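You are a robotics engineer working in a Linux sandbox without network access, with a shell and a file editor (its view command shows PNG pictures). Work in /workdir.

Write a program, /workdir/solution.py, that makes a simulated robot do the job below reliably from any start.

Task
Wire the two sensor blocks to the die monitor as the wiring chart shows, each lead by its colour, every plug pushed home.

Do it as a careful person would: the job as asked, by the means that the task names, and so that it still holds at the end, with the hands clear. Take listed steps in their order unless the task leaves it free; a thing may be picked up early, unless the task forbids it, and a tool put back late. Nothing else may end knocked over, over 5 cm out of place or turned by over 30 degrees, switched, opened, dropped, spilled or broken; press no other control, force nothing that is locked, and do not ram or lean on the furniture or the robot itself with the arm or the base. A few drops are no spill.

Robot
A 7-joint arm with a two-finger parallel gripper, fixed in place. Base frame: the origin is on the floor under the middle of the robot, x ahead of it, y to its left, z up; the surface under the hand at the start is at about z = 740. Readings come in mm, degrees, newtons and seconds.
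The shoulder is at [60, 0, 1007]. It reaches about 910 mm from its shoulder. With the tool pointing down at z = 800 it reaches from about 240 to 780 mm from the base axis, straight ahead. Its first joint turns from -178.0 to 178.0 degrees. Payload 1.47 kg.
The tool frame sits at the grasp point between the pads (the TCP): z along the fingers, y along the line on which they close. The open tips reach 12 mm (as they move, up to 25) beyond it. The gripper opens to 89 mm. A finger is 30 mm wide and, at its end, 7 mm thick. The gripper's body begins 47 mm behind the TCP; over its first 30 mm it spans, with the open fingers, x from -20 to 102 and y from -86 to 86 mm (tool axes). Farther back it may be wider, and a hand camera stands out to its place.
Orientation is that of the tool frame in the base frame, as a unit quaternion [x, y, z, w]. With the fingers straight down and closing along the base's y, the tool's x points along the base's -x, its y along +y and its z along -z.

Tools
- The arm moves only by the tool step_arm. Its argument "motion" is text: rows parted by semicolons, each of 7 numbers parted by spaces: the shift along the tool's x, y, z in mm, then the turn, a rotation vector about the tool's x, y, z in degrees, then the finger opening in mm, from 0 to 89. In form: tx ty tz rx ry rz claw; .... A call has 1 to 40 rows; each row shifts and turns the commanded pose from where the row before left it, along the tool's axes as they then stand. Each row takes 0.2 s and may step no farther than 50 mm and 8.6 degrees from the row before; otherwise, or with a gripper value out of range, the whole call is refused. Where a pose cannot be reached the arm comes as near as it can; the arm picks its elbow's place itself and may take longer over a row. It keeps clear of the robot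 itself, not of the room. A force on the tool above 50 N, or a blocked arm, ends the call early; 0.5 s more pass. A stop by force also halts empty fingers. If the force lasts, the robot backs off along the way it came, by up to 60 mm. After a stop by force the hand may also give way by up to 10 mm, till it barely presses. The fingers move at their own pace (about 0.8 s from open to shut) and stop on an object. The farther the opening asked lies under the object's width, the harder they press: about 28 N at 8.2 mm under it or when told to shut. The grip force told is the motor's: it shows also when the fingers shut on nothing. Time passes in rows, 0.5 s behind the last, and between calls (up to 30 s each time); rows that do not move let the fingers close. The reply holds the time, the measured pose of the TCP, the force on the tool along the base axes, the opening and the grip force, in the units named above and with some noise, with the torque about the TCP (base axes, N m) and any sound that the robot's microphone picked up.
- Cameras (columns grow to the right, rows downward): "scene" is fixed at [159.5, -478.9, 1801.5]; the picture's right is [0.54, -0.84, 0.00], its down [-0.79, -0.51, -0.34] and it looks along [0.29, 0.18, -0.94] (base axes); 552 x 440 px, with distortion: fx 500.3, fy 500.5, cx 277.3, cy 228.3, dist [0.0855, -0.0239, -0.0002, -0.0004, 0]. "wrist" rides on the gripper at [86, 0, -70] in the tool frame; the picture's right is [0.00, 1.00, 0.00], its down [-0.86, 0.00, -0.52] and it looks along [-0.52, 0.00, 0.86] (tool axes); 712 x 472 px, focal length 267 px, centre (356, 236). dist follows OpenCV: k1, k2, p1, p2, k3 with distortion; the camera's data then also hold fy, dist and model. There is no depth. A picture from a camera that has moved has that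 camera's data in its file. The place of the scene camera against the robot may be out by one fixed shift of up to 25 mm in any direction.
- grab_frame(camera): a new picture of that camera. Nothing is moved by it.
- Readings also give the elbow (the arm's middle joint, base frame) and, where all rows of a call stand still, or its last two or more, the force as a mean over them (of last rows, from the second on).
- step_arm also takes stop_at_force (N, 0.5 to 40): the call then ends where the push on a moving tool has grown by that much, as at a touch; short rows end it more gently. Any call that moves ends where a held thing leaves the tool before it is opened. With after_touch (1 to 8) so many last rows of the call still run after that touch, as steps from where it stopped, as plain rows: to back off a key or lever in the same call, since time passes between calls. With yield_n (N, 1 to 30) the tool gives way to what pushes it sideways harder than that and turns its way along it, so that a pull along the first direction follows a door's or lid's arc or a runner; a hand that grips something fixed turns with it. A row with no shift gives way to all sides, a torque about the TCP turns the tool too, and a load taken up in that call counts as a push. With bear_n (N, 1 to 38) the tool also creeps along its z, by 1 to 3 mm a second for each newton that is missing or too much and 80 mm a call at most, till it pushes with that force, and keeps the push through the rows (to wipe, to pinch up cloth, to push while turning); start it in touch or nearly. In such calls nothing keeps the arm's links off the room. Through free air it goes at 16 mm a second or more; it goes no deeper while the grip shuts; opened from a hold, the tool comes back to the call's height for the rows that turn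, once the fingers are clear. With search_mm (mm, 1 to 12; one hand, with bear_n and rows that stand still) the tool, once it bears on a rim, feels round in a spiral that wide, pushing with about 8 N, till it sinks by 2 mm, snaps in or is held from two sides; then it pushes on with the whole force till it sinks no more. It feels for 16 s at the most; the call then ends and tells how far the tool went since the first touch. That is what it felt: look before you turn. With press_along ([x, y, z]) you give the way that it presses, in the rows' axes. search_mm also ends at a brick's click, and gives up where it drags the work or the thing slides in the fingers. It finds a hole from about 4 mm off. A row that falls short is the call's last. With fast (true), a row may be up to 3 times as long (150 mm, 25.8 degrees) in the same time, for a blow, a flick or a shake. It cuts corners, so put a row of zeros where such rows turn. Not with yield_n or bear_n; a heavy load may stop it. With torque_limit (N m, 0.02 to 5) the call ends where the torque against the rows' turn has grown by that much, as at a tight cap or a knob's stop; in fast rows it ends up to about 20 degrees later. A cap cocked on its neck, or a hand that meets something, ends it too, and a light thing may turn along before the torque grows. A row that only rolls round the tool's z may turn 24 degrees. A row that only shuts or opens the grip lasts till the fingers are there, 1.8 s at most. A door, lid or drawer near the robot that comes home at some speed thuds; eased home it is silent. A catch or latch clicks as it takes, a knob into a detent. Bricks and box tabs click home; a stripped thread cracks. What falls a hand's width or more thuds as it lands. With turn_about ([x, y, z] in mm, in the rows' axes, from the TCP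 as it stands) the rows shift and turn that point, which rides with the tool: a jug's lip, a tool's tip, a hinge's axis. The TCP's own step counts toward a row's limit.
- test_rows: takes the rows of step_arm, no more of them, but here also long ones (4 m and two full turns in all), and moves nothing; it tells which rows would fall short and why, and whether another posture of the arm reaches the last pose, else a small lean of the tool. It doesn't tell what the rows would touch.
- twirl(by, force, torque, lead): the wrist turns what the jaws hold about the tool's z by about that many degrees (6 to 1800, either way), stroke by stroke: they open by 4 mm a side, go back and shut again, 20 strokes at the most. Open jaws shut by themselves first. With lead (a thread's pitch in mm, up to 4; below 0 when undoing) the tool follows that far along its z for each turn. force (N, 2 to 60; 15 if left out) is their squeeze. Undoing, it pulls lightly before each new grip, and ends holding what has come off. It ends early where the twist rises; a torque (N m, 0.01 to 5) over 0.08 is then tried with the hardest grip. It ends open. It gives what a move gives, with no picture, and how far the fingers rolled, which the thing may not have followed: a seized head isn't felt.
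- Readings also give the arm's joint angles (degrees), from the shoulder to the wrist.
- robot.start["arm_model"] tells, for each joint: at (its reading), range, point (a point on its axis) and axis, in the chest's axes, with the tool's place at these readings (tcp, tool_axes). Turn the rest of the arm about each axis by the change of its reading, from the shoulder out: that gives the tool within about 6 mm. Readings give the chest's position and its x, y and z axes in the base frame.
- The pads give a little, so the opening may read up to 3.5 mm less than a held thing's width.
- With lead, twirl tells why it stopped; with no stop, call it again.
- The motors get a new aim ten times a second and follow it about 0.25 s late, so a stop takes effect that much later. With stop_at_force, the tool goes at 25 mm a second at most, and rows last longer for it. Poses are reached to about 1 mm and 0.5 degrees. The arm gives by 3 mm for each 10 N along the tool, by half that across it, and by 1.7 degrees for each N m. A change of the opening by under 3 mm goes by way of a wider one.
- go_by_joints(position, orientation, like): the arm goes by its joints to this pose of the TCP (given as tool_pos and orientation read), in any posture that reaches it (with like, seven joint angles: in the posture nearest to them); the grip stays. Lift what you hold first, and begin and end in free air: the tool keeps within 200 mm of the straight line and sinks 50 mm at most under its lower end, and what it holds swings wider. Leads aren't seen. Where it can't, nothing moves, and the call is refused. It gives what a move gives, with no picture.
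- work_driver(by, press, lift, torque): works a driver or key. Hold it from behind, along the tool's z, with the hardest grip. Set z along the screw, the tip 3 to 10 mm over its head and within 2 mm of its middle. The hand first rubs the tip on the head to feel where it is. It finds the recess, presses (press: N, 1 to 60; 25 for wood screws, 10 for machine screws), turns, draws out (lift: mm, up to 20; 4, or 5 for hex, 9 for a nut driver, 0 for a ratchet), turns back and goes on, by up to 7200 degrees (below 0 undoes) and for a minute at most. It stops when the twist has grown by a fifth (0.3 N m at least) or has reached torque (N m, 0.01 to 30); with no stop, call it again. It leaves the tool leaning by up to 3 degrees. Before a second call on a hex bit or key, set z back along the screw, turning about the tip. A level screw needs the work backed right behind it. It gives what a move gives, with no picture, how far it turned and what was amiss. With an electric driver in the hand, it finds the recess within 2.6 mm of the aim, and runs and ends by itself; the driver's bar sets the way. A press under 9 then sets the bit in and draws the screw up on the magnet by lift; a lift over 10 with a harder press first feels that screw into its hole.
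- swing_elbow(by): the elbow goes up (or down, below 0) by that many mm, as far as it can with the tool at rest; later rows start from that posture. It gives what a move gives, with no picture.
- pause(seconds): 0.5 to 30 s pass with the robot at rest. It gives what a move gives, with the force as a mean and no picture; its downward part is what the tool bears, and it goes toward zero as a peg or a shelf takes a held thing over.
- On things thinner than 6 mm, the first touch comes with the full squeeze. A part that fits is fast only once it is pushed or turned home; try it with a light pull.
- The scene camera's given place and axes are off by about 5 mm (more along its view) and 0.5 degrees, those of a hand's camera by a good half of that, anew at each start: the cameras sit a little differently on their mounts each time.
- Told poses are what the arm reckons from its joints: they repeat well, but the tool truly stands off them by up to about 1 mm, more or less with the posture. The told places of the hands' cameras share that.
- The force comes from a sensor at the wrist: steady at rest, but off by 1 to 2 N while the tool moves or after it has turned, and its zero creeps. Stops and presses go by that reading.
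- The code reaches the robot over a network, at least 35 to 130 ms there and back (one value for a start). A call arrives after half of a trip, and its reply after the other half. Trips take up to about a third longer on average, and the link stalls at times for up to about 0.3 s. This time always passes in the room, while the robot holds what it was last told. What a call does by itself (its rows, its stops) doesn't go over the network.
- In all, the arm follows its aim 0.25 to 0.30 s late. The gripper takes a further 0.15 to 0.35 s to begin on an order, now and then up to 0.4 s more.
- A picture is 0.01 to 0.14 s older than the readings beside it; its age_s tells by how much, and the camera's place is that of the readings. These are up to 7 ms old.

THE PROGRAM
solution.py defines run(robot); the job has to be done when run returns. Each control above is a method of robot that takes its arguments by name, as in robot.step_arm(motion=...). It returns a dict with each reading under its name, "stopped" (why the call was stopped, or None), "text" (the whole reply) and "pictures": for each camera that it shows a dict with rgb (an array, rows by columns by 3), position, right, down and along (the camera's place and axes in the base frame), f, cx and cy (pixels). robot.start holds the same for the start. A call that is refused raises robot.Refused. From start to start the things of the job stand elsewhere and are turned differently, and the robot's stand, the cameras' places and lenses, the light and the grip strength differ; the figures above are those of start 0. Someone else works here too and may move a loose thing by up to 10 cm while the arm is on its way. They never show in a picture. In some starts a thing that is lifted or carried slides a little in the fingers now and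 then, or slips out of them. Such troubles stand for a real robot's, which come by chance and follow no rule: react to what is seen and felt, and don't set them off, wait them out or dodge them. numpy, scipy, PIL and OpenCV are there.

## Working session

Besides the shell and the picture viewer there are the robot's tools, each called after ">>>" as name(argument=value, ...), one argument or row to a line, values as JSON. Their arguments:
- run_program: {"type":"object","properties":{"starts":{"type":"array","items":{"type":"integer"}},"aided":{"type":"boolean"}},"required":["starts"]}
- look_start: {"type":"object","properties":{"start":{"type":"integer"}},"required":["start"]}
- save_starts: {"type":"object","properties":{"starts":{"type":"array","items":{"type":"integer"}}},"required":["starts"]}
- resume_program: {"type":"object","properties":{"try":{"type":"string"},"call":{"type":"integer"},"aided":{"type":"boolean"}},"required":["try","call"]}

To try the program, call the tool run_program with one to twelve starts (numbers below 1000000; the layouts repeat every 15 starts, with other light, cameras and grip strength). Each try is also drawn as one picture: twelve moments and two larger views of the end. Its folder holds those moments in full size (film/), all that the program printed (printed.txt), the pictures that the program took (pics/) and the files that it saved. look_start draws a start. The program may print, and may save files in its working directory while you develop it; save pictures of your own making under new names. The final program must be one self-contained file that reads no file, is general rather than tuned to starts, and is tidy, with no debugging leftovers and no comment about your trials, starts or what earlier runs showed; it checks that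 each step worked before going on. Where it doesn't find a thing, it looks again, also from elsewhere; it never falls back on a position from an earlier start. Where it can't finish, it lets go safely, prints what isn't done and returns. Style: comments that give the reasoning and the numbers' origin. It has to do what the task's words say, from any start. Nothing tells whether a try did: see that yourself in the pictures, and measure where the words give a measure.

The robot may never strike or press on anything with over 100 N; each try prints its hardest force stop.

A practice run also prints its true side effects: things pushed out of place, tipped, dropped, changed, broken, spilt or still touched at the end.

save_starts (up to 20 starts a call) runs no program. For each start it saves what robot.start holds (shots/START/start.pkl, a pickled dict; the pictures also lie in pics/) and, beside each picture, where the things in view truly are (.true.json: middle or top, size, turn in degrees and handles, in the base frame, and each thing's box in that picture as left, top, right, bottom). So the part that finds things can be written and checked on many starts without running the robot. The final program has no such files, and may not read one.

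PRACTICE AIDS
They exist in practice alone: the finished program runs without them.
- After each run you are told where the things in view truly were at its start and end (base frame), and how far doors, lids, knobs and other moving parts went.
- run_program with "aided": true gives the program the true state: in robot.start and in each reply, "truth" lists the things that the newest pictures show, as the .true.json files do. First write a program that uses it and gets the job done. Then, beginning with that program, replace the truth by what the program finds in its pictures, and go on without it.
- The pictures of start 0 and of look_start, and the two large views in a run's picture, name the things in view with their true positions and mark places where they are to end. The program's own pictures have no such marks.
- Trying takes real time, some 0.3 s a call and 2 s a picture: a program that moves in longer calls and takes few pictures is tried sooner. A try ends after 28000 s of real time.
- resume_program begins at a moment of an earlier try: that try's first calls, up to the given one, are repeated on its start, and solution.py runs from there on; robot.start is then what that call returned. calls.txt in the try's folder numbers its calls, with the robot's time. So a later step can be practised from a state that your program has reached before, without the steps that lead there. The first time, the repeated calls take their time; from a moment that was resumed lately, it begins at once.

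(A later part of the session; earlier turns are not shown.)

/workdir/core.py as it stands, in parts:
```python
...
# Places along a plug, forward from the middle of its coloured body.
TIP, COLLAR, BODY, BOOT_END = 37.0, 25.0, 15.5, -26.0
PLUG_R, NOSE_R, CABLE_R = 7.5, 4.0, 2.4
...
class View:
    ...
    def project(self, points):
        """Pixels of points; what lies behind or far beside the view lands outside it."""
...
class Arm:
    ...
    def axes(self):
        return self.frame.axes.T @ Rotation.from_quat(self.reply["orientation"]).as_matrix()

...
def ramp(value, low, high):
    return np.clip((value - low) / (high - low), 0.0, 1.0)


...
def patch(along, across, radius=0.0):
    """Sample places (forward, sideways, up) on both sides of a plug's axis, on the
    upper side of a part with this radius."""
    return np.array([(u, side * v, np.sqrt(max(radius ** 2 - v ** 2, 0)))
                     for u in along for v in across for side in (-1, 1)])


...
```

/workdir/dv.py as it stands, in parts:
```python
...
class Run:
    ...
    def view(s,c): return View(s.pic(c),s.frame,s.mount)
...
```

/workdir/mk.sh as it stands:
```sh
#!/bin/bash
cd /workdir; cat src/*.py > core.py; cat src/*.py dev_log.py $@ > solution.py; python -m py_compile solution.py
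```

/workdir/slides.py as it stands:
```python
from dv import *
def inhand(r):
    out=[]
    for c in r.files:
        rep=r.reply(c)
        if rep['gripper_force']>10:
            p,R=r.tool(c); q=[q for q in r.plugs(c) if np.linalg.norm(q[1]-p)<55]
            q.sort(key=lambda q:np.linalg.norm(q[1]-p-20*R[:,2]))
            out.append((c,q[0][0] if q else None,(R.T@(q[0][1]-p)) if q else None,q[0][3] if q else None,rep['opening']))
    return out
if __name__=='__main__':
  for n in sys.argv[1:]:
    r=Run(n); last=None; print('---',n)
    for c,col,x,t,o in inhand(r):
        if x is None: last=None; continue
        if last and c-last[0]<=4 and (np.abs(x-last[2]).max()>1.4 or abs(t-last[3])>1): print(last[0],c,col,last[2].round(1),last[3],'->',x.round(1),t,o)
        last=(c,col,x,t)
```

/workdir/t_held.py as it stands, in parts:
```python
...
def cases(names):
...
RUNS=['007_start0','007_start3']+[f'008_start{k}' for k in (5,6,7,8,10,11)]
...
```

View /workdir/v/s.png

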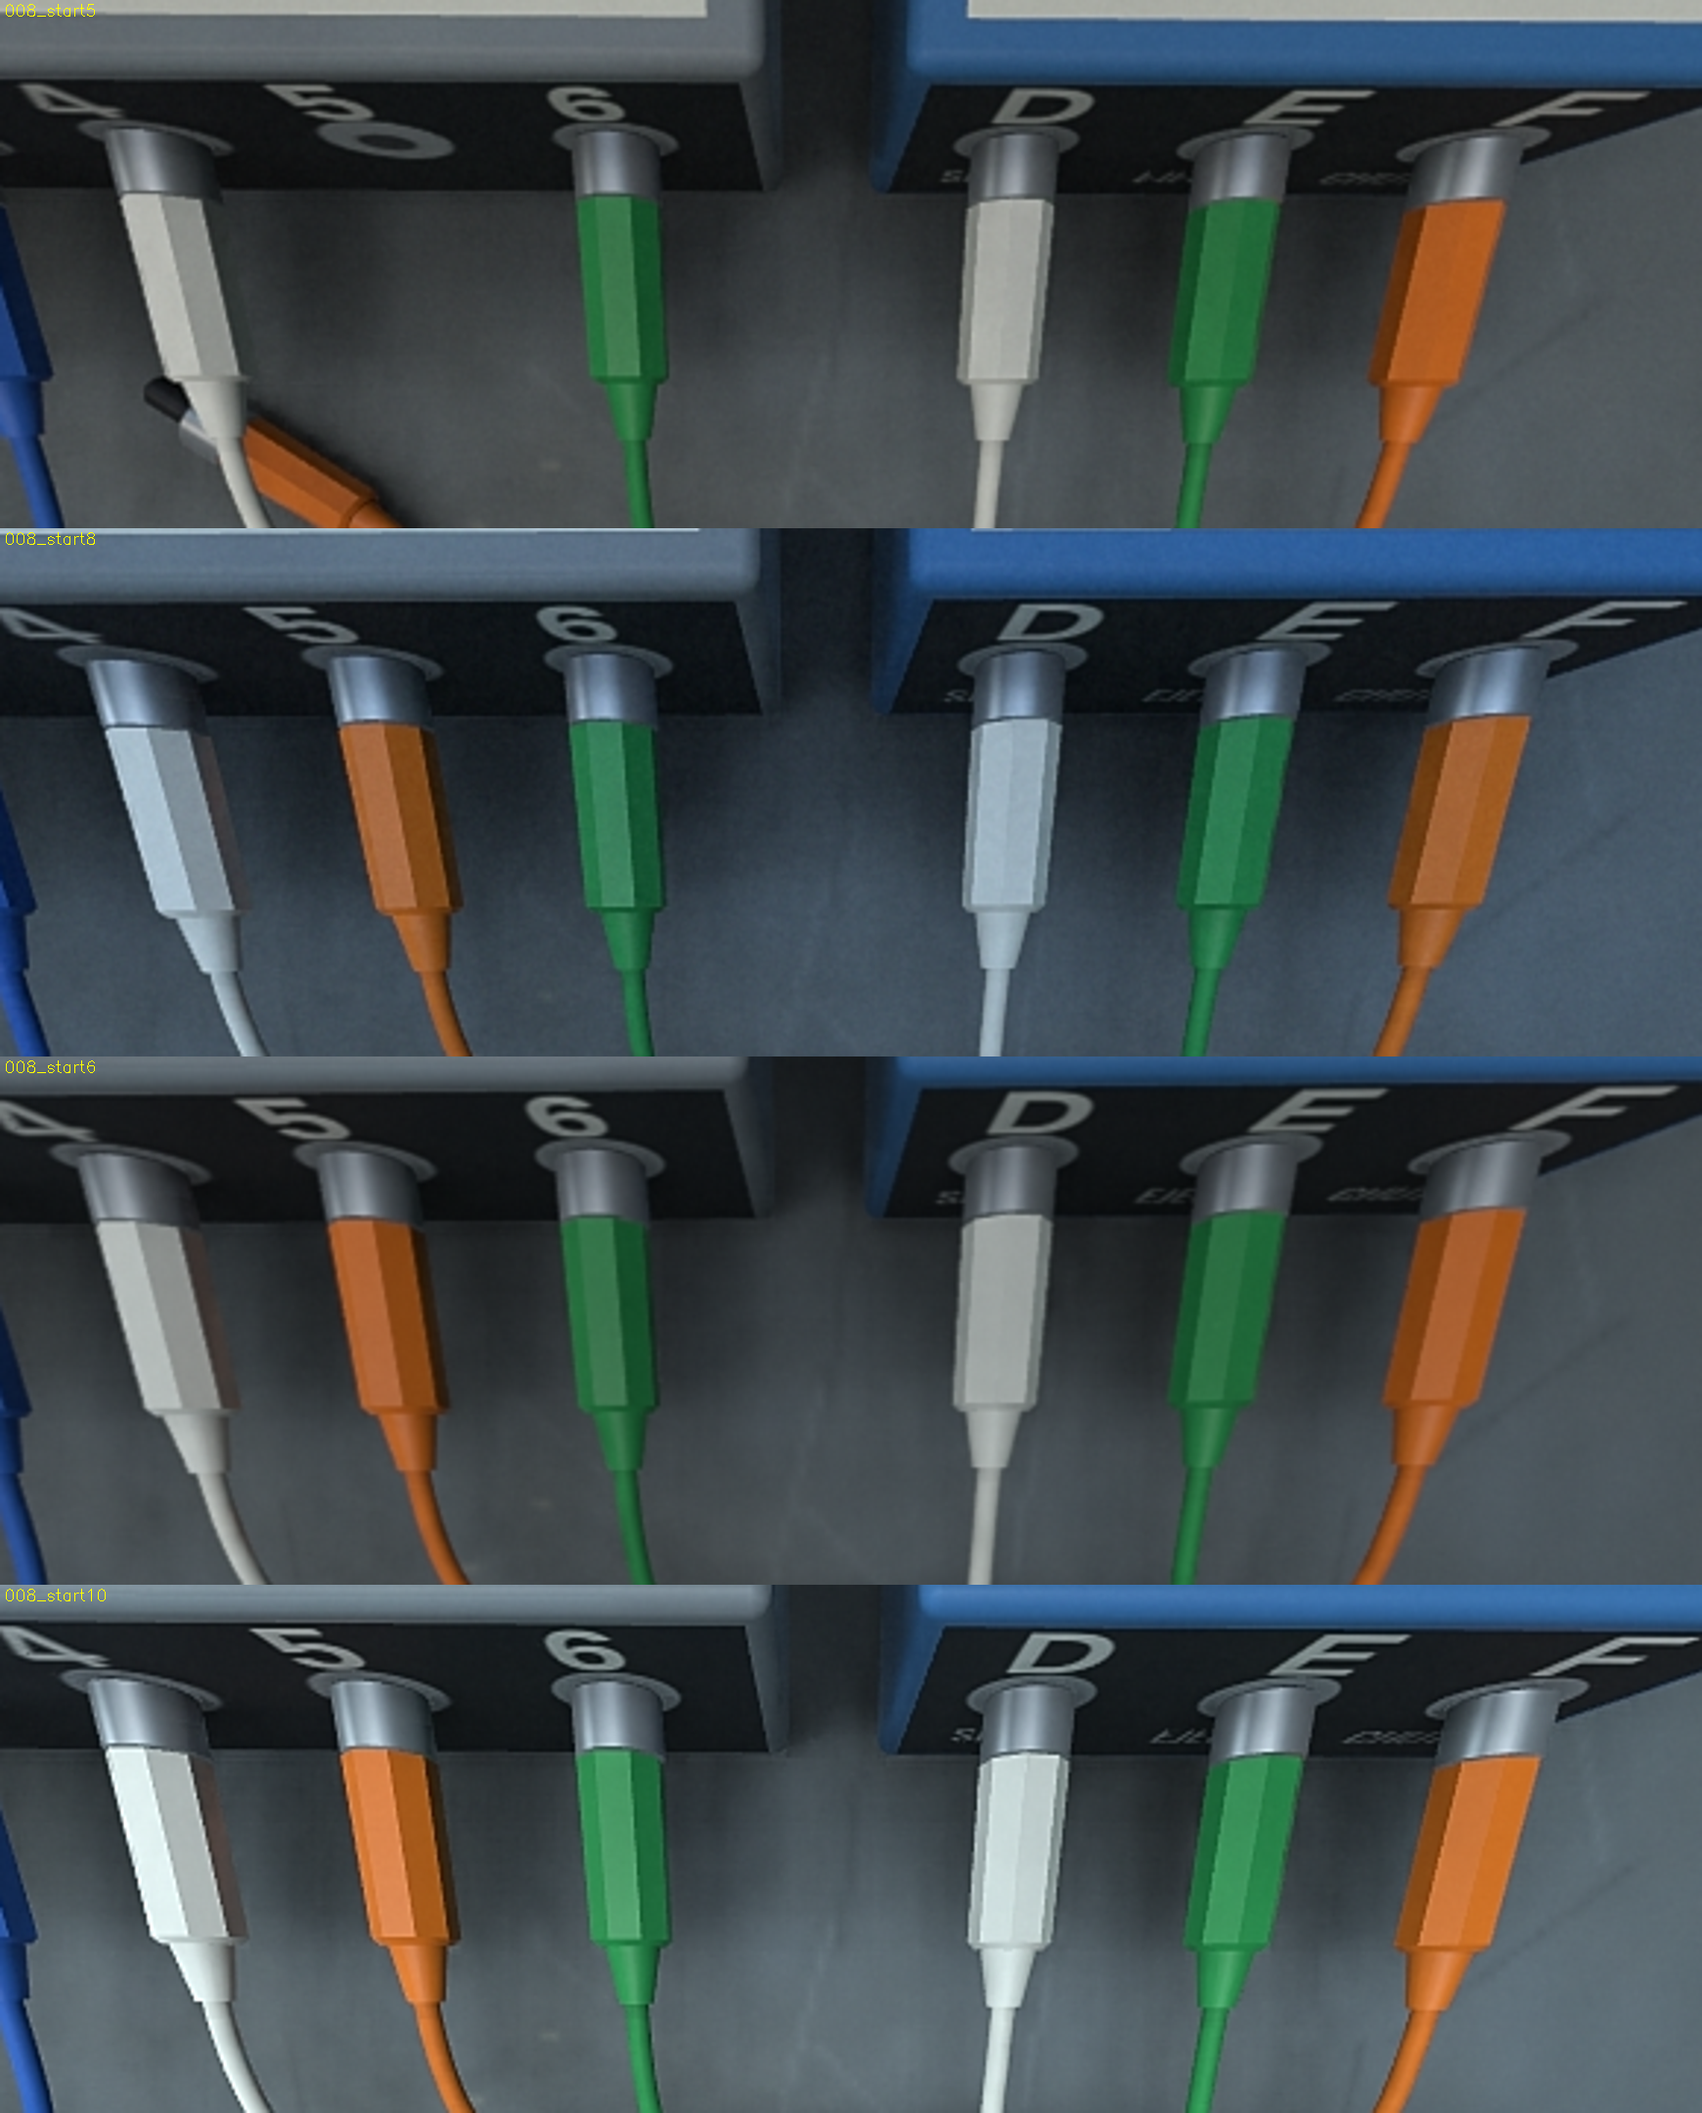

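```bash
cd /workdir && sed -i 's/TIP, COLLAR, BODY, BOOT_END = 37.0, 25.0, 15.5, -26.0/TIP, COLLAR, BODY, BOOT_END = 37.0, 25.0, 15.0, -25.0/' src/10_head.py && cat > src/55_held.py <<'EOF'
# ================================================================ the plug in the fingers
# A hold is (x, y, z, pitch): the middle of the plug's body in the tool frame, and how
# far its nose dips along the fingers.
def in_tool(hold, places):
    """Tool coordinates of places (forward, sideways, up) on a held plug."""
    x, y, z, pitch = np.moveaxis(np.asarray(hold, float)[..., None], -2, 0)
    cos, sin = np.cos(np.radians(pitch)), np.sin(np.radians(pitch))
    u, v, w = np.reshape(places, (-1, 3)).T
    return np.stack([x + cos * u + sin * w, y + v, z + sin * u - cos * w], -1)


def measure_hold(view, tcp, axes, colour, guess):
    """How the plug sits in the fingers, or None if it is not seen there.  The outline
    of its nose gives the line of sight to the tip and, by its width, the distance; the
    body's front edge gives the pitch.  The guess counts while the picture agrees with it."""
    sides = patch(np.linspace(31, 35, 5), (NOSE_R,))
    tip = patch((TIP,), (0.3, 1.0), 2.7) * [1, 1, -1]             # the far rim of its flat end
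    front = patch((BODY,), (0.7, 2.2, 4.0), PLUG_R)
    places = np.concatenate([sides, tip, front])
    outward = np.concatenate([np.sign(sides) * [0, 1, 0], np.tile([1, 0, 0], (len(tip) + len(front), 1))])
    on_nose = np.arange(len(places)) < len(sides) + len(tip)

    def pixels(hold, points):
        return view.project(tcp + in_tool(hold, points) @ axes.T)

    rgb = cv2.GaussianBlur(view.rgb.astype(np.float32), (0, 0), 0.8)
    col, row = pixels(guess, tip)[0].astype(int)
    near = rgb[max(row - 40, 0):row + 10, col - 50:col + 50].reshape(-1, 3)
    ratio = rgb / np.maximum(np.median(near, 0), 1.0)             # the table around the nose is grey
    dark = -ratio.mean(2)
    body = -dark if colour == "white" else 1.5 * np.ptp(ratio, axis=2) / (ratio.max(2) + 0.15)
    normals = pixels(guess, places + 0.1 * outward) - pixels(guess, places)
    normals /= np.linalg.norm(normals, axis=1, keepdims=True)

    def contrast(px, span):
        """The fall from inside to outside of each edge, were it at these pixels."""
        inside, outside = (np.where(on_nose, *(ndimage.map_coordinates(image, at.T[::-1], order=1).T
                                               for image in (dark, body)))
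                           for at in (px - span * normals, px + span * normals))
        return inside - outside

    # First a coarse search, as the plug may have slid or turned between the pads.
    slides = np.array(list(itertools.product(np.arange(-18, 18, 0.6), np.arange(-2.4, 2.5, 0.6),
                                             (-8, -4, 0, 4, 8, 12), range(-30, 31, 10))))
    holds = guess + slides
    holds[:, :3] += in_tool(guess, [TIP, 0, 0])[0] - in_tool(holds, [TIP, 0, 0])[:, 0] + slides[:, :3]
    scores = np.clip(contrast(pixels(holds, places), 1.5), -0.3, 0.3).mean(1)
    hold = holds[np.argmax(scores - 0.0005 * np.abs(slides) @ [1, 1, 1, 0.3])]
    steps = np.arange(-3, 3.01, 0.25)
    for _ in range(2):
        px = pixels(hold, places)
        fall = contrast(px + steps[:, None, None] * normals, 0.75)
        weight = np.clip(fall - 0.6 * fall.max(0), 0, None) + 1e-9
        found = px + (steps @ weight / weight.sum(0))[:, None] * normals
        trust = ramp(fall.max(0), 0.02, 0.1)

        def misses(hold):
            return ((pixels(hold, places) - found) * normals).sum(1)

        def residuals(hold):
            return np.r_[misses(hold) * trust / 0.35, (hold - guess) / PRIOR]

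        hold = min((optimize.least_squares(residuals, start, loss="cauchy") for start in (hold, guess)),
                   key=lambda fit: fit.cost).x
    DEBUG[:] = misses(hold), trust
    seen = (trust > 0.5) & (np.abs(misses(hold)) < 1.0)
    return hold if seen[on_nose].mean() > 0.7 else None


PRIOR = np.array([2.5, 1.5, 1.2, 3.0]); DEBUG = []
EOF
./mk.sh; cat > t_held3.py <<'EOF'
from t_held import *
import core,time
np.set_printoptions(precision=2,suppress=True,linewidth=170)
res={}
tip=lambda h:in_tool(h,[TIP,0,0])[0]
grp=lambda e:np.stack([e[...,:10].mean(-1),e[...,10:14].mean(-1),e[...,14:].mean(-1)],-1)
rng=np.random.default_rng(0)
for n,r,c,col,g,p,R,tr in cases(RUNS):
    v=r.view(c)
    core.PRIOR[:]=(5,2,0.01,0.01); h0=measure_hold(v,p,R,col,g); e0=core.DEBUG[0]
    core.PRIOR[:]=(2.5,1.5,1.2,3); t=time.time(); h=measure_hold(v,p,R,col,g); t=time.time()-t
    g2=g+rng.normal(size=4)*[4,0,3,8]; h2=measure_hold(v,p,R,col,g2)
    if h is None or h2 is None: print('None',n,c,col,h,h2,g2-g); continue
    res.setdefault(n,[]).append((grp(e0),np.r_[h[3]-g[3],tip(h)-tip(g)],np.r_[h2[3]-g[3],tip(h2)-tip(g)]))
for n,a in res.items():
    a0,a1,a2=(np.array(x) for x in zip(*a))
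    print(n,'edges',np.median(a0,0),a0.std(0),'\n    normal',np.median(a1,0),a1.std(0),'\n    slid',np.median(a2,0),a2.std(0),np.abs(a2).max(0))
print(t)
EOF
python t_held3.py
```

```text
007_start0 edges [ 0.19  0.32 -0.38] [0.08 0.45 0.26] 
    normal [ 0.4  -2.47 -0.18  1.43] [12.07  0.82  0.2   0.5 ] 
    slid [ 0.35 -2.64 -0.18  1.59] [12.12  0.83  0.2   0.64] [38.15  4.44  0.36  2.07]
007_start3 edges [ 0.25  0.45 -0.3 ] [0.09 0.27 0.23] 
    normal [ 1.84 -1.62 -0.83  2.18] [11.43  1.17  0.27  0.68] 
    slid [ 1.95 -1.85 -0.82  1.96] [15.68  1.09  0.28  0.86] [40.26  3.54  1.36  2.9 ]
008_start5 edges [ 0.29  0.55 -0.23] [0.09 0.54 0.38] 
    normal [ 1.85 -2.22 -0.57  2.54] [1.89 0.82 0.22 0.67] 
    slid [ 2.17 -2.49 -0.57  2.79] [3.33 0.87 0.22 1.02] [10.23  4.33  0.94  5.64]
008_start6 edges [ 0.32  0.27 -0.32] [0.1  0.41 0.21] 
    normal [ 3.05 -2.26 -0.97  2.4 ] [1.38 1.12 0.22 0.79] 
    slid [ 4.95 -2.52 -0.97  2.95] [9.36 1.15 0.22 1.27] [39.16  4.31  1.21  5.44]
008_start7 edges [ 0.37  0.91 -0.19] [0.08 0.61 0.36] 
    normal [ 3.21 -1.99 -0.71  3.07] [2.1  1.2  0.22 0.88] 
    slid [ 4.06 -2.12 -0.71  3.55] [3.77 1.11 0.22 0.91] [15.64  3.7   1.09  5.25]
008_start8 edges [ 0.19  0.86 -0.21] [0.11 0.5  0.31] 
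    normal [ 0.48 -0.73  0.28  1.8 ] [1.5  0.73 0.28 0.83] 
    slid [ 0.66 -0.71  0.28  1.89] [8.68 1.04 0.29 1.55] [37.03  3.62  0.96  6.06]
008_start10 edges [ 0.18  0.71 -0.22] [0.11 0.42 0.24] 
    normal [ 0.97 -0.85 -0.34  1.72] [11.74  1.11  0.2   1.05] 
    slid [ 1.29 -1.1  -0.34  1.62] [14.23  1.08  0.2   1.34] [41.4   2.67  0.63  4.09]
008_start11 edges [ 0.28  0.92 -0.19] [0.06 0.57 0.34] 
    normal [ 1.86 -1.26  1.36  2.31] [1.47 1.23 0.32 0.46] 
    slid [ 1.87 -1.39  1.36  2.5 ] [2.36 1.2  0.32 0.82] [7.22 3.68 1.86 4.69]
0.3035712242126465
```

```bash
cd /workdir && ls && cat mk.sh && wc -l src/*.py && cat src/10_head.py src/20_arm.py src/30_row.py
```

```text
__pycache__
ba.py
base.py
core.py
dev_log.py
dev_survey.py
dv.py
ex1.py
ex2.py
ex3.py
mk.sh
pics
rowf.py
rows.pkl
runs
shots
slides.py
solution.py
src
st1.py
start0
t_held.py
t_held2.py
t_held3.py
t_plugs.py
util.py
v
#!/bin/bash
cd /workdir; cat src/*.py > core.py; cat src/*.py dev_log.py $@ > solution.py; python -m py_compile solution.py
  119 src/10_head.py
   94 src/20_arm.py
  105 src/30_row.py
   57 src/40_chart.py
  130 src/50_plugs.py
   70 src/55_held.py
  110 src/60_grasp.py
  208 src/70_job.py
  893 total
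"""Wire the two sensor blocks to the die monitor as the wiring chart shows.

The hand camera finds the row of boxes, calibrates itself on the socket rings and
reads the chart.  Then, plug by plug: look, grip from above, measure the plug in
the fingers, push it home, and check.  The plug's nose always points to the camera's
side of the hand: that way joint 7 works in the middle of its range.

Lengths are in mm, angles in degrees.  All planning is done in the work frame: its
origin is on the table under the middle of the monitor's front, x runs into the
sockets, y to the left, z up.  The sizes of boxes, plugs and fingers were measured
in close pictures of the calibrated hand camera.
"""
import itertools
from collections import namedtuple

import cv2
import numpy as np
from scipy import ndimage, optimize
from scipy.spatial.transform import Rotation

# ---------------------------------------------------------------- the things
TABLE_Z = 740.0          # as the task gives it; refined from the sockets' height
SOCKET_Y = dict(zip("ABC123456DEF", (250, 210, 170, 100, 60, 20,
                                     -20, -60, -100, -170, -210, -250)))
SOCKET_Z = 40.0
HOLE_R, RING_R = 4.5, 10.5
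BOX_TOP = 72.0
BOXES = ((148, 272, 58), (-126, 126, 88), (-272, -148, 58))   # y from, y to, depth

# Places along a plug, forward from the middle of its coloured body.
TIP, COLLAR, BODY, BOOT_END = 37.0, 25.0, 15.0, -25.0
PLUG_R, NOSE_R, CABLE_R = 7.5, 4.0, 2.4

# Hue bands of the leads once the table's own colour is divided out.
HUES = {"red": (-25, 12), "orange": (12, 33), "yellow": (33, 75),
        "green": (85, 180), "blue": (195, 255)}
COLOURS = (*HUES, "white")

# ---------------------------------------------------------------- the robot
FINGER_TIP = 25.0        # nearly shut fingers end this far beyond the TCP
FINGER_HALF = 15.0       # half a finger's width
# A finger from its tip up: (height above the tip, thickness outward from the pad).
FINGER_SHAPE = ((0, 7), (16, 7), (17, 13), (37, 13), (43, 19), (50, 22), (57, 33), (72, 34))
CAMERA_AT = np.array([86.0, 0.0, -70.0])
WIDE_OPEN = 89.0


class Trouble(Exception):
    """A step did not work out; the message says what was seen or felt."""


def wrap(angle):
    return (angle + 180.0) % 360.0 - 180.0


def direction(heading):
    return np.array([np.cos(np.radians(heading)), np.sin(np.radians(heading)), 0.0])


def attitude(heading, tilt=0.0, roll=0.0):
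    """Tool axes.  With no tilt or roll the fingers point down and the camera's side
    faces `heading`; tilt swings the fingers forward, roll swings them to the left."""
    turn = Rotation.from_euler("ZXY", [heading, roll, -tilt], degrees=True)
    return turn.as_matrix() * [1.0, -1.0, -1.0]


class Frame:
    """A level frame, given by its origin and heading in the base frame."""

    def __init__(self, origin=(0.0, 0.0, TABLE_Z), heading=0.0):
        self.origin, self.heading = np.array(origin, float), float(heading)
        self.axes = Rotation.from_euler("z", heading, degrees=True).as_matrix()

    def from_base(self, point):
        return (np.asarray(point, float) - self.origin) @ self.axes

    def to_base(self, point):
        return self.axes @ np.asarray(point, float) + self.origin


class View:
    """A picture with its camera's place in a frame.  `mount` corrects the told place:
    a shift and a rotation vector, both in the camera's axes."""

    def __init__(self, picture, frame, mount=np.zeros(6)):
        self.picture, self.rgb = picture, picture["rgb"]
        told = np.array([picture["right"], picture["down"], picture["along"]], float).T
        self.origin = frame.from_base(picture["position"] + told @ mount[:3])
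        self.axes = frame.axes.T @ told @ Rotation.from_rotvec(mount[3:], degrees=True).as_matrix()

    def project(self, points):
        """Pixels of points; what lies behind or far beside the view lands outside it."""
        c = (np.asarray(points, float) - self.origin) @ self.axes
        n = np.clip(c[..., :2] / np.maximum(c[..., 2:], 1e-3), -20, 20)
        pic = self.picture
        if "dist" in pic:    # only the radial terms matter at the scene camera's accuracy
            r2 = np.minimum((n ** 2).sum(-1, keepdims=True), 1.0)
            n = n * (1 + pic["dist"][0] * r2 + pic["dist"][1] * r2 ** 2)
        return n * pic["f"] + [pic["cx"], pic["cy"]]

    def shows(self, points, border=2):
        px = self.project(points)
        return ((px > border) & (px < np.array(self.rgb.shape[1::-1]) - 1 - border)).all(-1)

    def sample(self, points, image=None):
        """The picture (or an image laid over it) at a two-dimensional array of points."""
        px = self.project(points).astype(np.float32)
        image = self.rgb if image is None else image
        return cv2.remap(image.astype(np.float32), px[..., 0], px[..., 1], cv2.INTER_LINEAR)


def level_grid(xs, ys, z):
    return np.stack(np.broadcast_arrays(xs[:, None], ys[None, :], float(z)), -1)


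def socket_point(name):
    return np.array([0.0, SOCKET_Y[name], SOCKET_Z])


# ================================================================ moving
class Arm:
    """Moves through poses (x, y, z, heading, tilt, roll) of the work frame.  Headings
    are not wrapped, so the caller decides which way round the wrist turns."""

    def __init__(self, robot):
        self.robot, self.reply = robot, robot.start
        self.frame, self.mount = Frame(), np.zeros(6)
        self.claw, self.heading = WIDE_OPEN, 0.0
        model = robot.start["arm_model"]
        shoulder, elbow, wrist, flange = (np.array(model["point"][i]) for i in (1, 3, 4, 6))
        self.shoulder = shoulder + robot.start["chest position"]
        self.span = np.linalg.norm(elbow - shoulder) + np.linalg.norm(wrist - elbow)
        tool_z = np.array(model["axis"][6])
        self.hand_length = (model["tcp"] - wrist) @ tool_z
        self.wrist_offset = np.linalg.norm(np.cross(flange - wrist, tool_z))

    @property
    def position(self):
        return self.frame.from_base(self.reply["tool_pos"])

    @property
    def axes(self):
        return self.frame.axes.T @ Rotation.from_quat(self.reply["orientation"]).as_matrix()

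    @property
    def pose(self):
        turn = Rotation.from_matrix(self.axes * [1.0, -1.0, -1.0])
        heading, roll, pitch = turn.as_euler("ZXY", degrees=True)
        return np.array([*self.position, self.heading + wrap(heading - self.heading), -pitch, roll])

    def reaches(self, pose, spare=15.0):
        """Whether the wrist's centre stays `spare` short of the stretched arm."""
        tool_z = attitude(*pose[3:])[:, 2]
        ray = pose[:3] - self.hand_length * tool_z - self.frame.from_base(self.shoulder)
        across = np.linalg.norm(np.cross(ray, tool_z)) - self.wrist_offset
        return np.hypot(ray @ tool_z, across) < self.span - spare

    def bearing(self, point):
        """The heading at which joint 7 stands mid-range with the hand at this point."""
        ray = np.asarray(point)[:3] - self.frame.from_base(self.shoulder)
        return np.degrees(np.arctan2(ray[1], ray[0]))

    def swing_to(self, pose):
        """Go by the joints, into the elbow-up posture with joint 7 mid-range."""
        pose = np.asarray(pose, float)
        turn = Rotation.from_matrix(self.frame.axes @ attitude(*pose[3:]))
        bearing = self.bearing(pose)
        like = [wrap(self.frame.heading + bearing), 0, 0, 115, 0, 65 - pose[4], bearing - pose[3]]
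        self.reply = self.robot.go_by_joints(position=self.frame.to_base(pose[:3]).tolist(),
                                             orientation=turn.as_quat().tolist(),
                                             like=[float(a) for a in like])
        self.heading = pose[3]

    def move(self, *poses, step=45.0, turn=8.0, rest=0, **options):
        """Straight legs through the poses, `step` mm and `turn` degrees a row at most.
        Returns why the arm stopped early, or None."""
        path = [self.pose]
        for goal in poses:
            start, leg = path[-1], np.asarray(goal, float) - path[-1]
            count = int(np.ceil(max(np.linalg.norm(leg[:3]) / step, np.abs(leg[3:]).sum() / turn, 1)))
            path += [start + leg * (k + 1) / count for k in range(count)]
        path += [path[-1]] * rest
        for first in range(0, len(path) - 1, 40):        # a call takes 40 rows
            part, rows = path[first:first + 41], []
            for a, b in zip(part, part[1:]):
                axes = attitude(*a[3:])
                spin = Rotation.from_matrix(axes.T @ attitude(*b[3:])).as_rotvec(degrees=True)
                rows.append([*(axes.T @ (b[:3] - a[:3])), *spin])
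            self.heading = (part[0][3] + part[-1][3]) / 2
            self.send(rows, **options)
            self.heading = self.pose[3]
            if self.reply["stopped"]:
                return self.reply["stopped"]
        return None

    def shift(self, offset, **options):
        return self.move(self.pose + [*offset, 0, 0, 0], **options)

    def send(self, rows, **options):
        motion = "; ".join(" ".join(f"{v:.3f}" for v in (*row, self.claw)) for row in rows)
        self.reply = self.robot.step_arm(motion=motion, **options)

    def grip(self, opening):
        """Set the fingers and wait for them; returns the opening that they reach."""
        self.claw = opening
        self.send([[0] * 6] * 2)
        return self.reply["opening"]

    def look(self, camera="wrist"):
        picture = self.robot.grab_frame(camera=camera)["pictures"][camera]
        return View(picture, self.frame, self.mount if camera == "wrist" else np.zeros(6))


# ================================================================ finding the boxes
def row_template(cell, heading):
    """The boxes' tops from above, as brightness and blueness, with their outline."""
    r = np.arange(-int(300 / cell), int(300 / cell) + 1) * cell
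    points = level_grid(r, r, 0) @ attitude(heading)
    x, y = points[..., 0], np.abs(points[..., 1])
    block = (y > 148) & (y < 272)
    look = np.zeros(x.shape + (2,), np.float32)
    look[block & (x > 0) & (x < 58)] = (0.0, 1.2)                                  # blue case
    look[(x > 6) & (x < 53) & ((y < 120) | ((y > 155) & (y < 265)))] = (0.7, -0.2)  # labels
    look[(x > 59) & (x < 82) & (y < 75)] = (0.3, -0.3)                              # display
    look[(x < -1) & (block | (y < 126))] = (-0.6, 0.0)                              # black fronts
    return look, (y < 290) & (x > -10) & (x < np.where(y < 135, 92, 62))


def match_row(view, centre, half, cell, headings):
    """The best normalised correlation of the template with the view laid flat at the
    height of the boxes' tops: (score, x, y, heading)."""
    r = np.arange(-half - 300, half + 300 + cell, cell)
    grid = level_grid(centre[0] + r, centre[1] + r, BOX_TOP)
    log = np.log(view.sample(grid, cv2.GaussianBlur(view.rgb, (0, 0), 0.7)) + 12)
    seen = view.shows(grid)
    if not seen.any():
        return 0.0, *centre, 0.0
    flat = np.dstack([log.mean(2), 1.5 * (log[..., 2] - log[..., 0])])
    flat = np.where(seen[..., None], flat - np.median(flat[seen], 0), 0).astype(np.float32)
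    best = (0.0, *centre, 0.0)
    for heading in headings:
        look, outline = row_template(cell, heading)
        look = (look - look[outline].mean(0)) * outline[..., None]
        mask, count = outline.astype(np.float32), outline.sum()
        power, first, second = (cv2.matchTemplate(np.ascontiguousarray(layer), mask, cv2.TM_CCORR)
                                for layer in ((flat ** 2).sum(2), flat[..., 0], flat[..., 1]))
        spread = power - (first ** 2 + second ** 2) / count + 0.02 * count
        score = cv2.matchTemplate(flat, look, cv2.TM_CCORR) / np.sqrt(spread * (look ** 2).sum())
        i, j = np.unravel_index(score.argmax(), score.shape)
        middle = len(look) // 2
        best = max(best, (float(score[i, j]), *grid[i + middle, j + middle, :2], heading))
    return best


def spot_row(view):
    """The row of boxes anywhere within the arm's reach: (score, x, y, heading)."""
    _, x, y, heading = match_row(view, (0.0, 0.0), 850, 7.0, np.arange(0.0, 360.0, 3.0))
    return match_row(view, (x, y), 20, 2.0, heading + np.arange(-3, 3.1, 0.5))


def ring_pixel(view, name, slack):
    """Where the picture shows the middle of a socket's ring, or None.  The front is
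    laid flat around the expected place, then a circle is fitted to the ring's rim."""
    centre, cell = socket_point(name), 0.25
    ray = centre - view.origin
    if not view.shows(centre, 12) or ray[0] < 0.25 * np.linalg.norm(ray):
        return None
    r = np.arange(-14 - slack, 14 + slack + cell, cell)
    patch = view.sample(centre + np.stack(np.broadcast_arrays(0.0, r[None, :], r[:, None]), -1))
    patch = ndimage.gaussian_filter(patch.mean(2), 1.5)
    half = int(14 / cell)
    radius = np.hypot(*np.mgrid[-half:half + 1, -half:half + 1]) * cell
    ring = ndimage.gaussian_filter(((radius > HOLE_R) & (radius < RING_R)).astype(np.float32), 3)
    _, score, _, corner = cv2.minMaxLoc(cv2.matchTemplate(patch, ring, cv2.TM_CCOEFF_NORMED))
    if score < 0.7:
        return None
    col, row = np.add(corner, half)
    angles = np.radians(np.arange(145, 396, 7))     # the socket's name touches the ring's top
    radii = RING_R + np.arange(-2, 2.01, 0.1)
    spokes = ndimage.map_coordinates(patch, [row + np.outer(np.sin(angles), radii) / cell,
                                             col + np.outer(np.cos(angles), radii) / cell], order=1)
    drop = np.clip(-np.diff(spokes), 0, None) ** 2
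    rim = drop @ (radii[1:] + radii[:-1]) / 2 / (drop.sum(1) + 1e-9)
    design = np.c_[np.cos(angles), np.sin(angles), np.ones(len(angles))]
    fit = np.linalg.lstsq(design, rim, rcond=None)[0]
    if np.std(design @ fit - rim) > 0.35 or abs(fit[2] - RING_R) > 1.0:
        return None
    return view.project(centre + [0.0, r[col] + fit[0], r[row] + fit[1]])


def fit_row(pictures, frame, mount, slack, freedom=1.0):
    """Fit the work frame and the camera's mount to the rings in the pictures.  Returns
    both, and for each picture the number of rings that agree within 1.5 mm.  Only views
    from several headings can tell the mount's error; else give it little `freedom`."""
    sightings = []
    for picture in pictures:
        view = View(picture, frame, mount)
        found = {name: ring_pixel(view, name, slack) for name in SOCKET_Y}
        names = [name for name in found if found[name] is not None]
        sightings.append((picture, np.reshape([socket_point(name) for name in names], (-1, 3)),
                          np.reshape([found[name] for name in names], (-1, 2))))

    def misses(x):
        for picture, points, pixels in sightings:
            view = View(picture, Frame(x[:3], x[3]), x[4:])
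            scale = np.linalg.norm(points - view.origin, axis=1)[:, None] / picture["f"]
            yield (view.project(points) - pixels) * scale

    def residuals(x):
        # The task gives the mount's error as some 3 mm and 0.3 degrees; rings are good to 0.3 mm.
        priors = np.r_[x[4:7] / 10, x[7:] / 1.0] / freedom
        return np.r_[np.concatenate(list(misses(x))).ravel(), priors, (x[2] - TABLE_Z) / 5]

    x = optimize.least_squares(residuals, np.r_[frame.origin, frame.heading, mount],
                               loss="soft_l1", f_scale=0.4).x
    return Frame(x[:3], x[3]), x[4:], [int((np.linalg.norm(m, axis=1) < 1.5).sum()) for m in misses(x)]
```

```bash
cd /workdir && cat src/40_chart.py src/50_plugs.py
```

```text
# ================================================================ colours and the chart
def ramp(value, low, high):
    return np.clip((value - low) / (high - low), 0.0, 1.0)


def colour_layers(ratio):
    """How much each pixel has of each lead's hue, from 0 to 1.  `ratio` is the picture
    divided by a grey thing in it, which takes out the camera's cast and brightness."""
    hue, saturation, value = cv2.split(cv2.cvtColor(ratio.astype(np.float32), cv2.COLOR_RGB2HSV))
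    chroma = saturation * value
    # Blur spreads a strong colour; its true edge is where it has fallen to about half.
    inside = ramp(chroma / (cv2.dilate(chroma, np.ones((5, 5))) + 1e-6), 0.3, 0.6)
    strength = inside * ramp(saturation, 0.25, 0.45) * ramp(chroma, 0.12, 0.25)
    return {colour: strength * ((hue - low) % 360 < high - low) for colour, (low, high) in HUES.items()}


def read_chart(rgb):
    """{socket: colour} from a picture of the chart, or None.  The chart draws the
    sockets as twelve black dots in a row, in the boxes' order, and each lead as a
    line that leaves its two dots downward."""
    rgb = cv2.GaussianBlur(rgb, (0, 0), 0.8)
    value = rgb.max(2)
    paper = cv2.morphologyEx(value, cv2.MORPH_CLOSE, np.ones((27, 27), np.uint8))
    depth = ndimage.distance_transform_edt((value < 0.55 * paper) & (paper > 0.6 * np.percentile(value, 97)))
    cores, count = ndimage.label((depth > 2.5) & (depth > ndimage.maximum_filter(depth, 11) - 1))
    if not 12 <= count <= 250:
        return None
    index = np.arange(1, count + 1)
    dots = np.array(ndimage.center_of_mass(depth, cores, index))[:, ::-1]
    radii = np.array(ndimage.maximum(depth, cores, index))
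    for a, b in itertools.permutations(dots, 2):
        if b[0] - a[0] < 100:
            continue
        along = (b - a) / np.linalg.norm(b - a)
        down = np.array([-along[1], along[0]])
        place = (dots - a) @ along
        row = np.flatnonzero((np.abs((dots - a) @ down) < 2.5) & (place > -1) & (place < (b - a) @ along + 1))
        if len(row) != 12:
            continue
        row = row[np.argsort(place[row])]
        # The sheet's white is read between the boxes, in the gaps after C and after 6.
        gaps = np.round((dots[row[[2, 8]]] + dots[row[[3, 9]]]) / 2).astype(int)
        layers = colour_layers(rgb / np.maximum(cv2.blur(rgb, (3, 3))[gaps[:, 1], gaps[:, 0]].mean(0), 1))
        u, v = np.meshgrid(np.linspace(-1, 1, 13), np.linspace(1.2, 2.0, 6))
        wiring = {}
        for name, k in zip(SOCKET_Y, row):
            stub = dots[k] + radii[k] * (u[..., None] * along + v[..., None] * down)
            share = {colour: ndimage.map_coordinates(layer, stub.T[::-1], order=1).mean()
                     for colour, layer in layers.items()}
            colour = max(share, key=share.get)
            wiring[name] = colour if share[colour] > 0.1 else "white"
        # Each lead has to run from the monitor to a block.
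        if all(sorted(wiring[name] for name in ends) == sorted(COLOURS) for ends in ("123456", "ABCDEF")):
            return wiring
    return None


# ================================================================ finding the plugs
Plug = namedtuple("Plug", "colour point heading score")     # point: the middle of its body


def patch(along, across, radius=0.0):
    """Sample places (forward, sideways, up) on both sides of a plug's axis, on the
    upper side of a part with this radius."""
    return np.array([(u, side * v, np.sqrt(max(radius ** 2 - v ** 2, 0)))
                     for u in along for v in across for side in (-1, 1)])


# What a plug looks like from above: (layer, weight, places); "own" is the lead's colour.
PLUG_LOOK = (("own", 0.7, patch(np.linspace(-14, 14, 8), (2, 6.3), PLUG_R)),    # body
             ("own", 0.1, patch((-19, -23), (1.5,), 4)),                        # boot
             ("own", -0.7, patch(np.linspace(-20, 20, 7), (9, 12))),            # table beside it
             ("own", -0.3, patch((-21, -25), (7,))),                            # ... and the boot
             ("own", -0.4, patch((29, 33, 38), (1, 6))),                        # nothing ahead
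             ("hued", -0.2, patch((17, 21), (2, 5), PLUG_R)),                   # metal collar
             ("dark", 0.2, patch((29, 32, 35), (1.5,), NOSE_R)))                # black nose


def box_corners(box, grow=0.0):
    low, high, depth = box
    return np.array(list(itertools.product((-grow, depth + grow), (low - grow, high + grow),
                                           (0.0, BOX_TOP + grow))))


def seated_corners(name):
    """The corners of the space that a plug takes up in front of its socket."""
    return socket_point(name) + list(itertools.product((BOOT_END - COLLAR, 0), (-8, 8), (-7, 7)))


def table_grey(view):
    """The colour of the bare table in front of the boxes."""
    grid = level_grid(np.arange(-220.0, -30.0, 4.0), np.arange(-450.0, 450.0, 4.0), 0)
    return np.maximum(np.median(view.sample(grid)[view.shows(grid)], 0), 1.0)


class Scan:
    """One picture of the hand camera, sorted into the colours of the leads.  What lies
    within the outline of each set of corners in `ignore` is left out."""

    def __init__(self, view, grey, ignore=()):
        self.view = view
        ratio = cv2.GaussianBlur(view.rgb.astype(np.float32), (0, 0), 0.6) / grey
        free = np.ones(ratio.shape[:2], np.float32)
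        free[int(view.picture["cy"] + 0.7 * view.picture["f"]):] = 0     # the gripper's white body
        for corners in ignore:
            cv2.fillConvexPoly(free, cv2.convexHull(np.round(view.project(corners)).astype(np.int32)), 0)
        layers = colour_layers(ratio)
        layers["hued"] = sum(layers.values())
        # White plastic is about twice as bright as the table, the nose half as bright.
        layers["white"] = ramp(ratio.min(2), 1.25, 1.55) * (1 - layers["hued"])
        layers["dark"] = ramp(-ratio.max(2), -0.85, -0.55)
        self.layers = {name: layer * free for name, layer in layers.items()}

    def read(self, layer, points):
        px = self.view.project(points)
        return ndimage.map_coordinates(self.layers[layer], [px[..., 1], px[..., 0]], order=1)

    def likeness(self, colour, places, height=PLUG_R):
        """How well a level plug of this colour fits at each (x, y, heading): 1 at best."""
        cos, sin = np.cos(np.radians(places[:, 2:])), np.sin(np.radians(places[:, 2:]))
        total = 0.0
        for layer, weight, spots in PLUG_LOOK:
            u, v, w = spots.T
            points = np.stack(np.broadcast_arrays(places[:, :1] + cos * u - sin * v,
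                                                  places[:, 1:2] + sin * u + cos * v, height + w), -1)
            total = total + weight * self.read(colour if layer == "own" else layer, points).mean(1)
        return total

    def refine(self, colour, place):
        for step in (1.6, 0.8, 0.4):
            places = place + (np.indices((7, 7, 7)).reshape(3, -1).T - 3) * [step, step, 2 * step]
            scores = self.likeness(colour, places)
            place = np.average(places, 0, np.exp((scores - scores.max()) / 0.01))
        return Plug(colour, np.array([*place[:2], PLUG_R]), wrap(place[2]), scores.max())

    def plugs(self):
        """The plugs that lie on the table, best first."""
        grid = level_grid(np.arange(-330.0, 160.0, 2.0), np.arange(-650.0, 650.0, 2.0), PLUG_R)
        found = []
        for colour in COLOURS:
            thick = cv2.blur(self.view.sample(grid, self.layers[colour]), (6, 6))   # cables are thinner
            spots = grid[::2, ::2][thick[::2, ::2] > 0.6][:, :2]
            places = np.array([(*spot, heading) for spot in spots[::1 + len(spots) // 1500]
                               for heading in range(0, 360, 15)]).reshape(-1, 3)
            scores = self.likeness(colour, places)
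            for _ in range(4):
                if not (scores > 0.3).any():
                    break
                found.append(self.refine(colour, places[scores.argmax()]))
                scores[np.linalg.norm(places[:, :2] - found[-1].point[:2], axis=1) < 30] = 0
        # A whole plug scores about 0.9, a half-covered one 0.5, a bend of a cable less.
        return sorted((plug for plug in found if plug.score > 0.45), key=lambda plug: -plug.score)

    def cable(self, colour):
        """Straight stretches of a lead's cable, each in the form of a Plug."""
        grid = level_grid(np.arange(-280.0, 120.0, 2.0), np.arange(-600.0, 600.0, 2.0), CABLE_R)
        spots = grid[self.view.sample(grid, self.layers[colour]) > 0.6]
        spots = spots[::1 + len(spots) // 1500]
        headings = np.arange(0, 180, 6.0)
        scores = np.zeros((len(headings), len(spots)))
        for score, heading in zip(scores, headings):
            for across, weight in ((0.5, 1), (6, -1)):
                offsets = patch(np.linspace(-15, 15, 7), (across,)) @ attitude(heading).T
                score += weight * self.read(colour, spots[:, None] + offsets).mean(1)
        found = []
        for k in np.argsort(-scores.max(0)):
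            if scores[:, k].max() > 0.6 and all(np.linalg.norm(spots[k] - p.point) > 15 for p in found):
                found.append(Plug(colour, spots[k], headings[scores[:, k].argmax()], scores[:, k].max()))
        return found

    def gap(self, name, colour):
        """How far a plug of this colour stands out from being home in this socket, or
        None if there is no such plug.  It is judged by the two ends of its body."""
        gaps = np.arange(-4.0, 14.0, 0.25)
        centres = socket_point(name) - np.outer(COLLAR + gaps, [1, 0, 0])
        cover = [self.read(colour, centres[:, None] + spots).mean(1) for spots in (
            patch(np.linspace(-14, 14, 8), (2, 5), PLUG_R),
            patch((-14.5, -13.5), (6,), PLUG_R), patch((-17.5, -16.5), (6,), PLUG_R),
            patch((13.5, 14.5), (1, 3, 5), PLUG_R), patch((16.5, 17.5), (1, 3, 5), PLUG_R))]
        # The collar may shine as white as a white body, so only that body's rear end counts.
        score = cover[1] - cover[2] + (cover[3] - cover[4]) * (colour != "white")
        score = score + 0.5 * cover[0]
        if cover[0][score.argmax()] < 0.6:
            return None
        return np.average(gaps, weights=np.exp((score - score.max()) / 0.05))
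```

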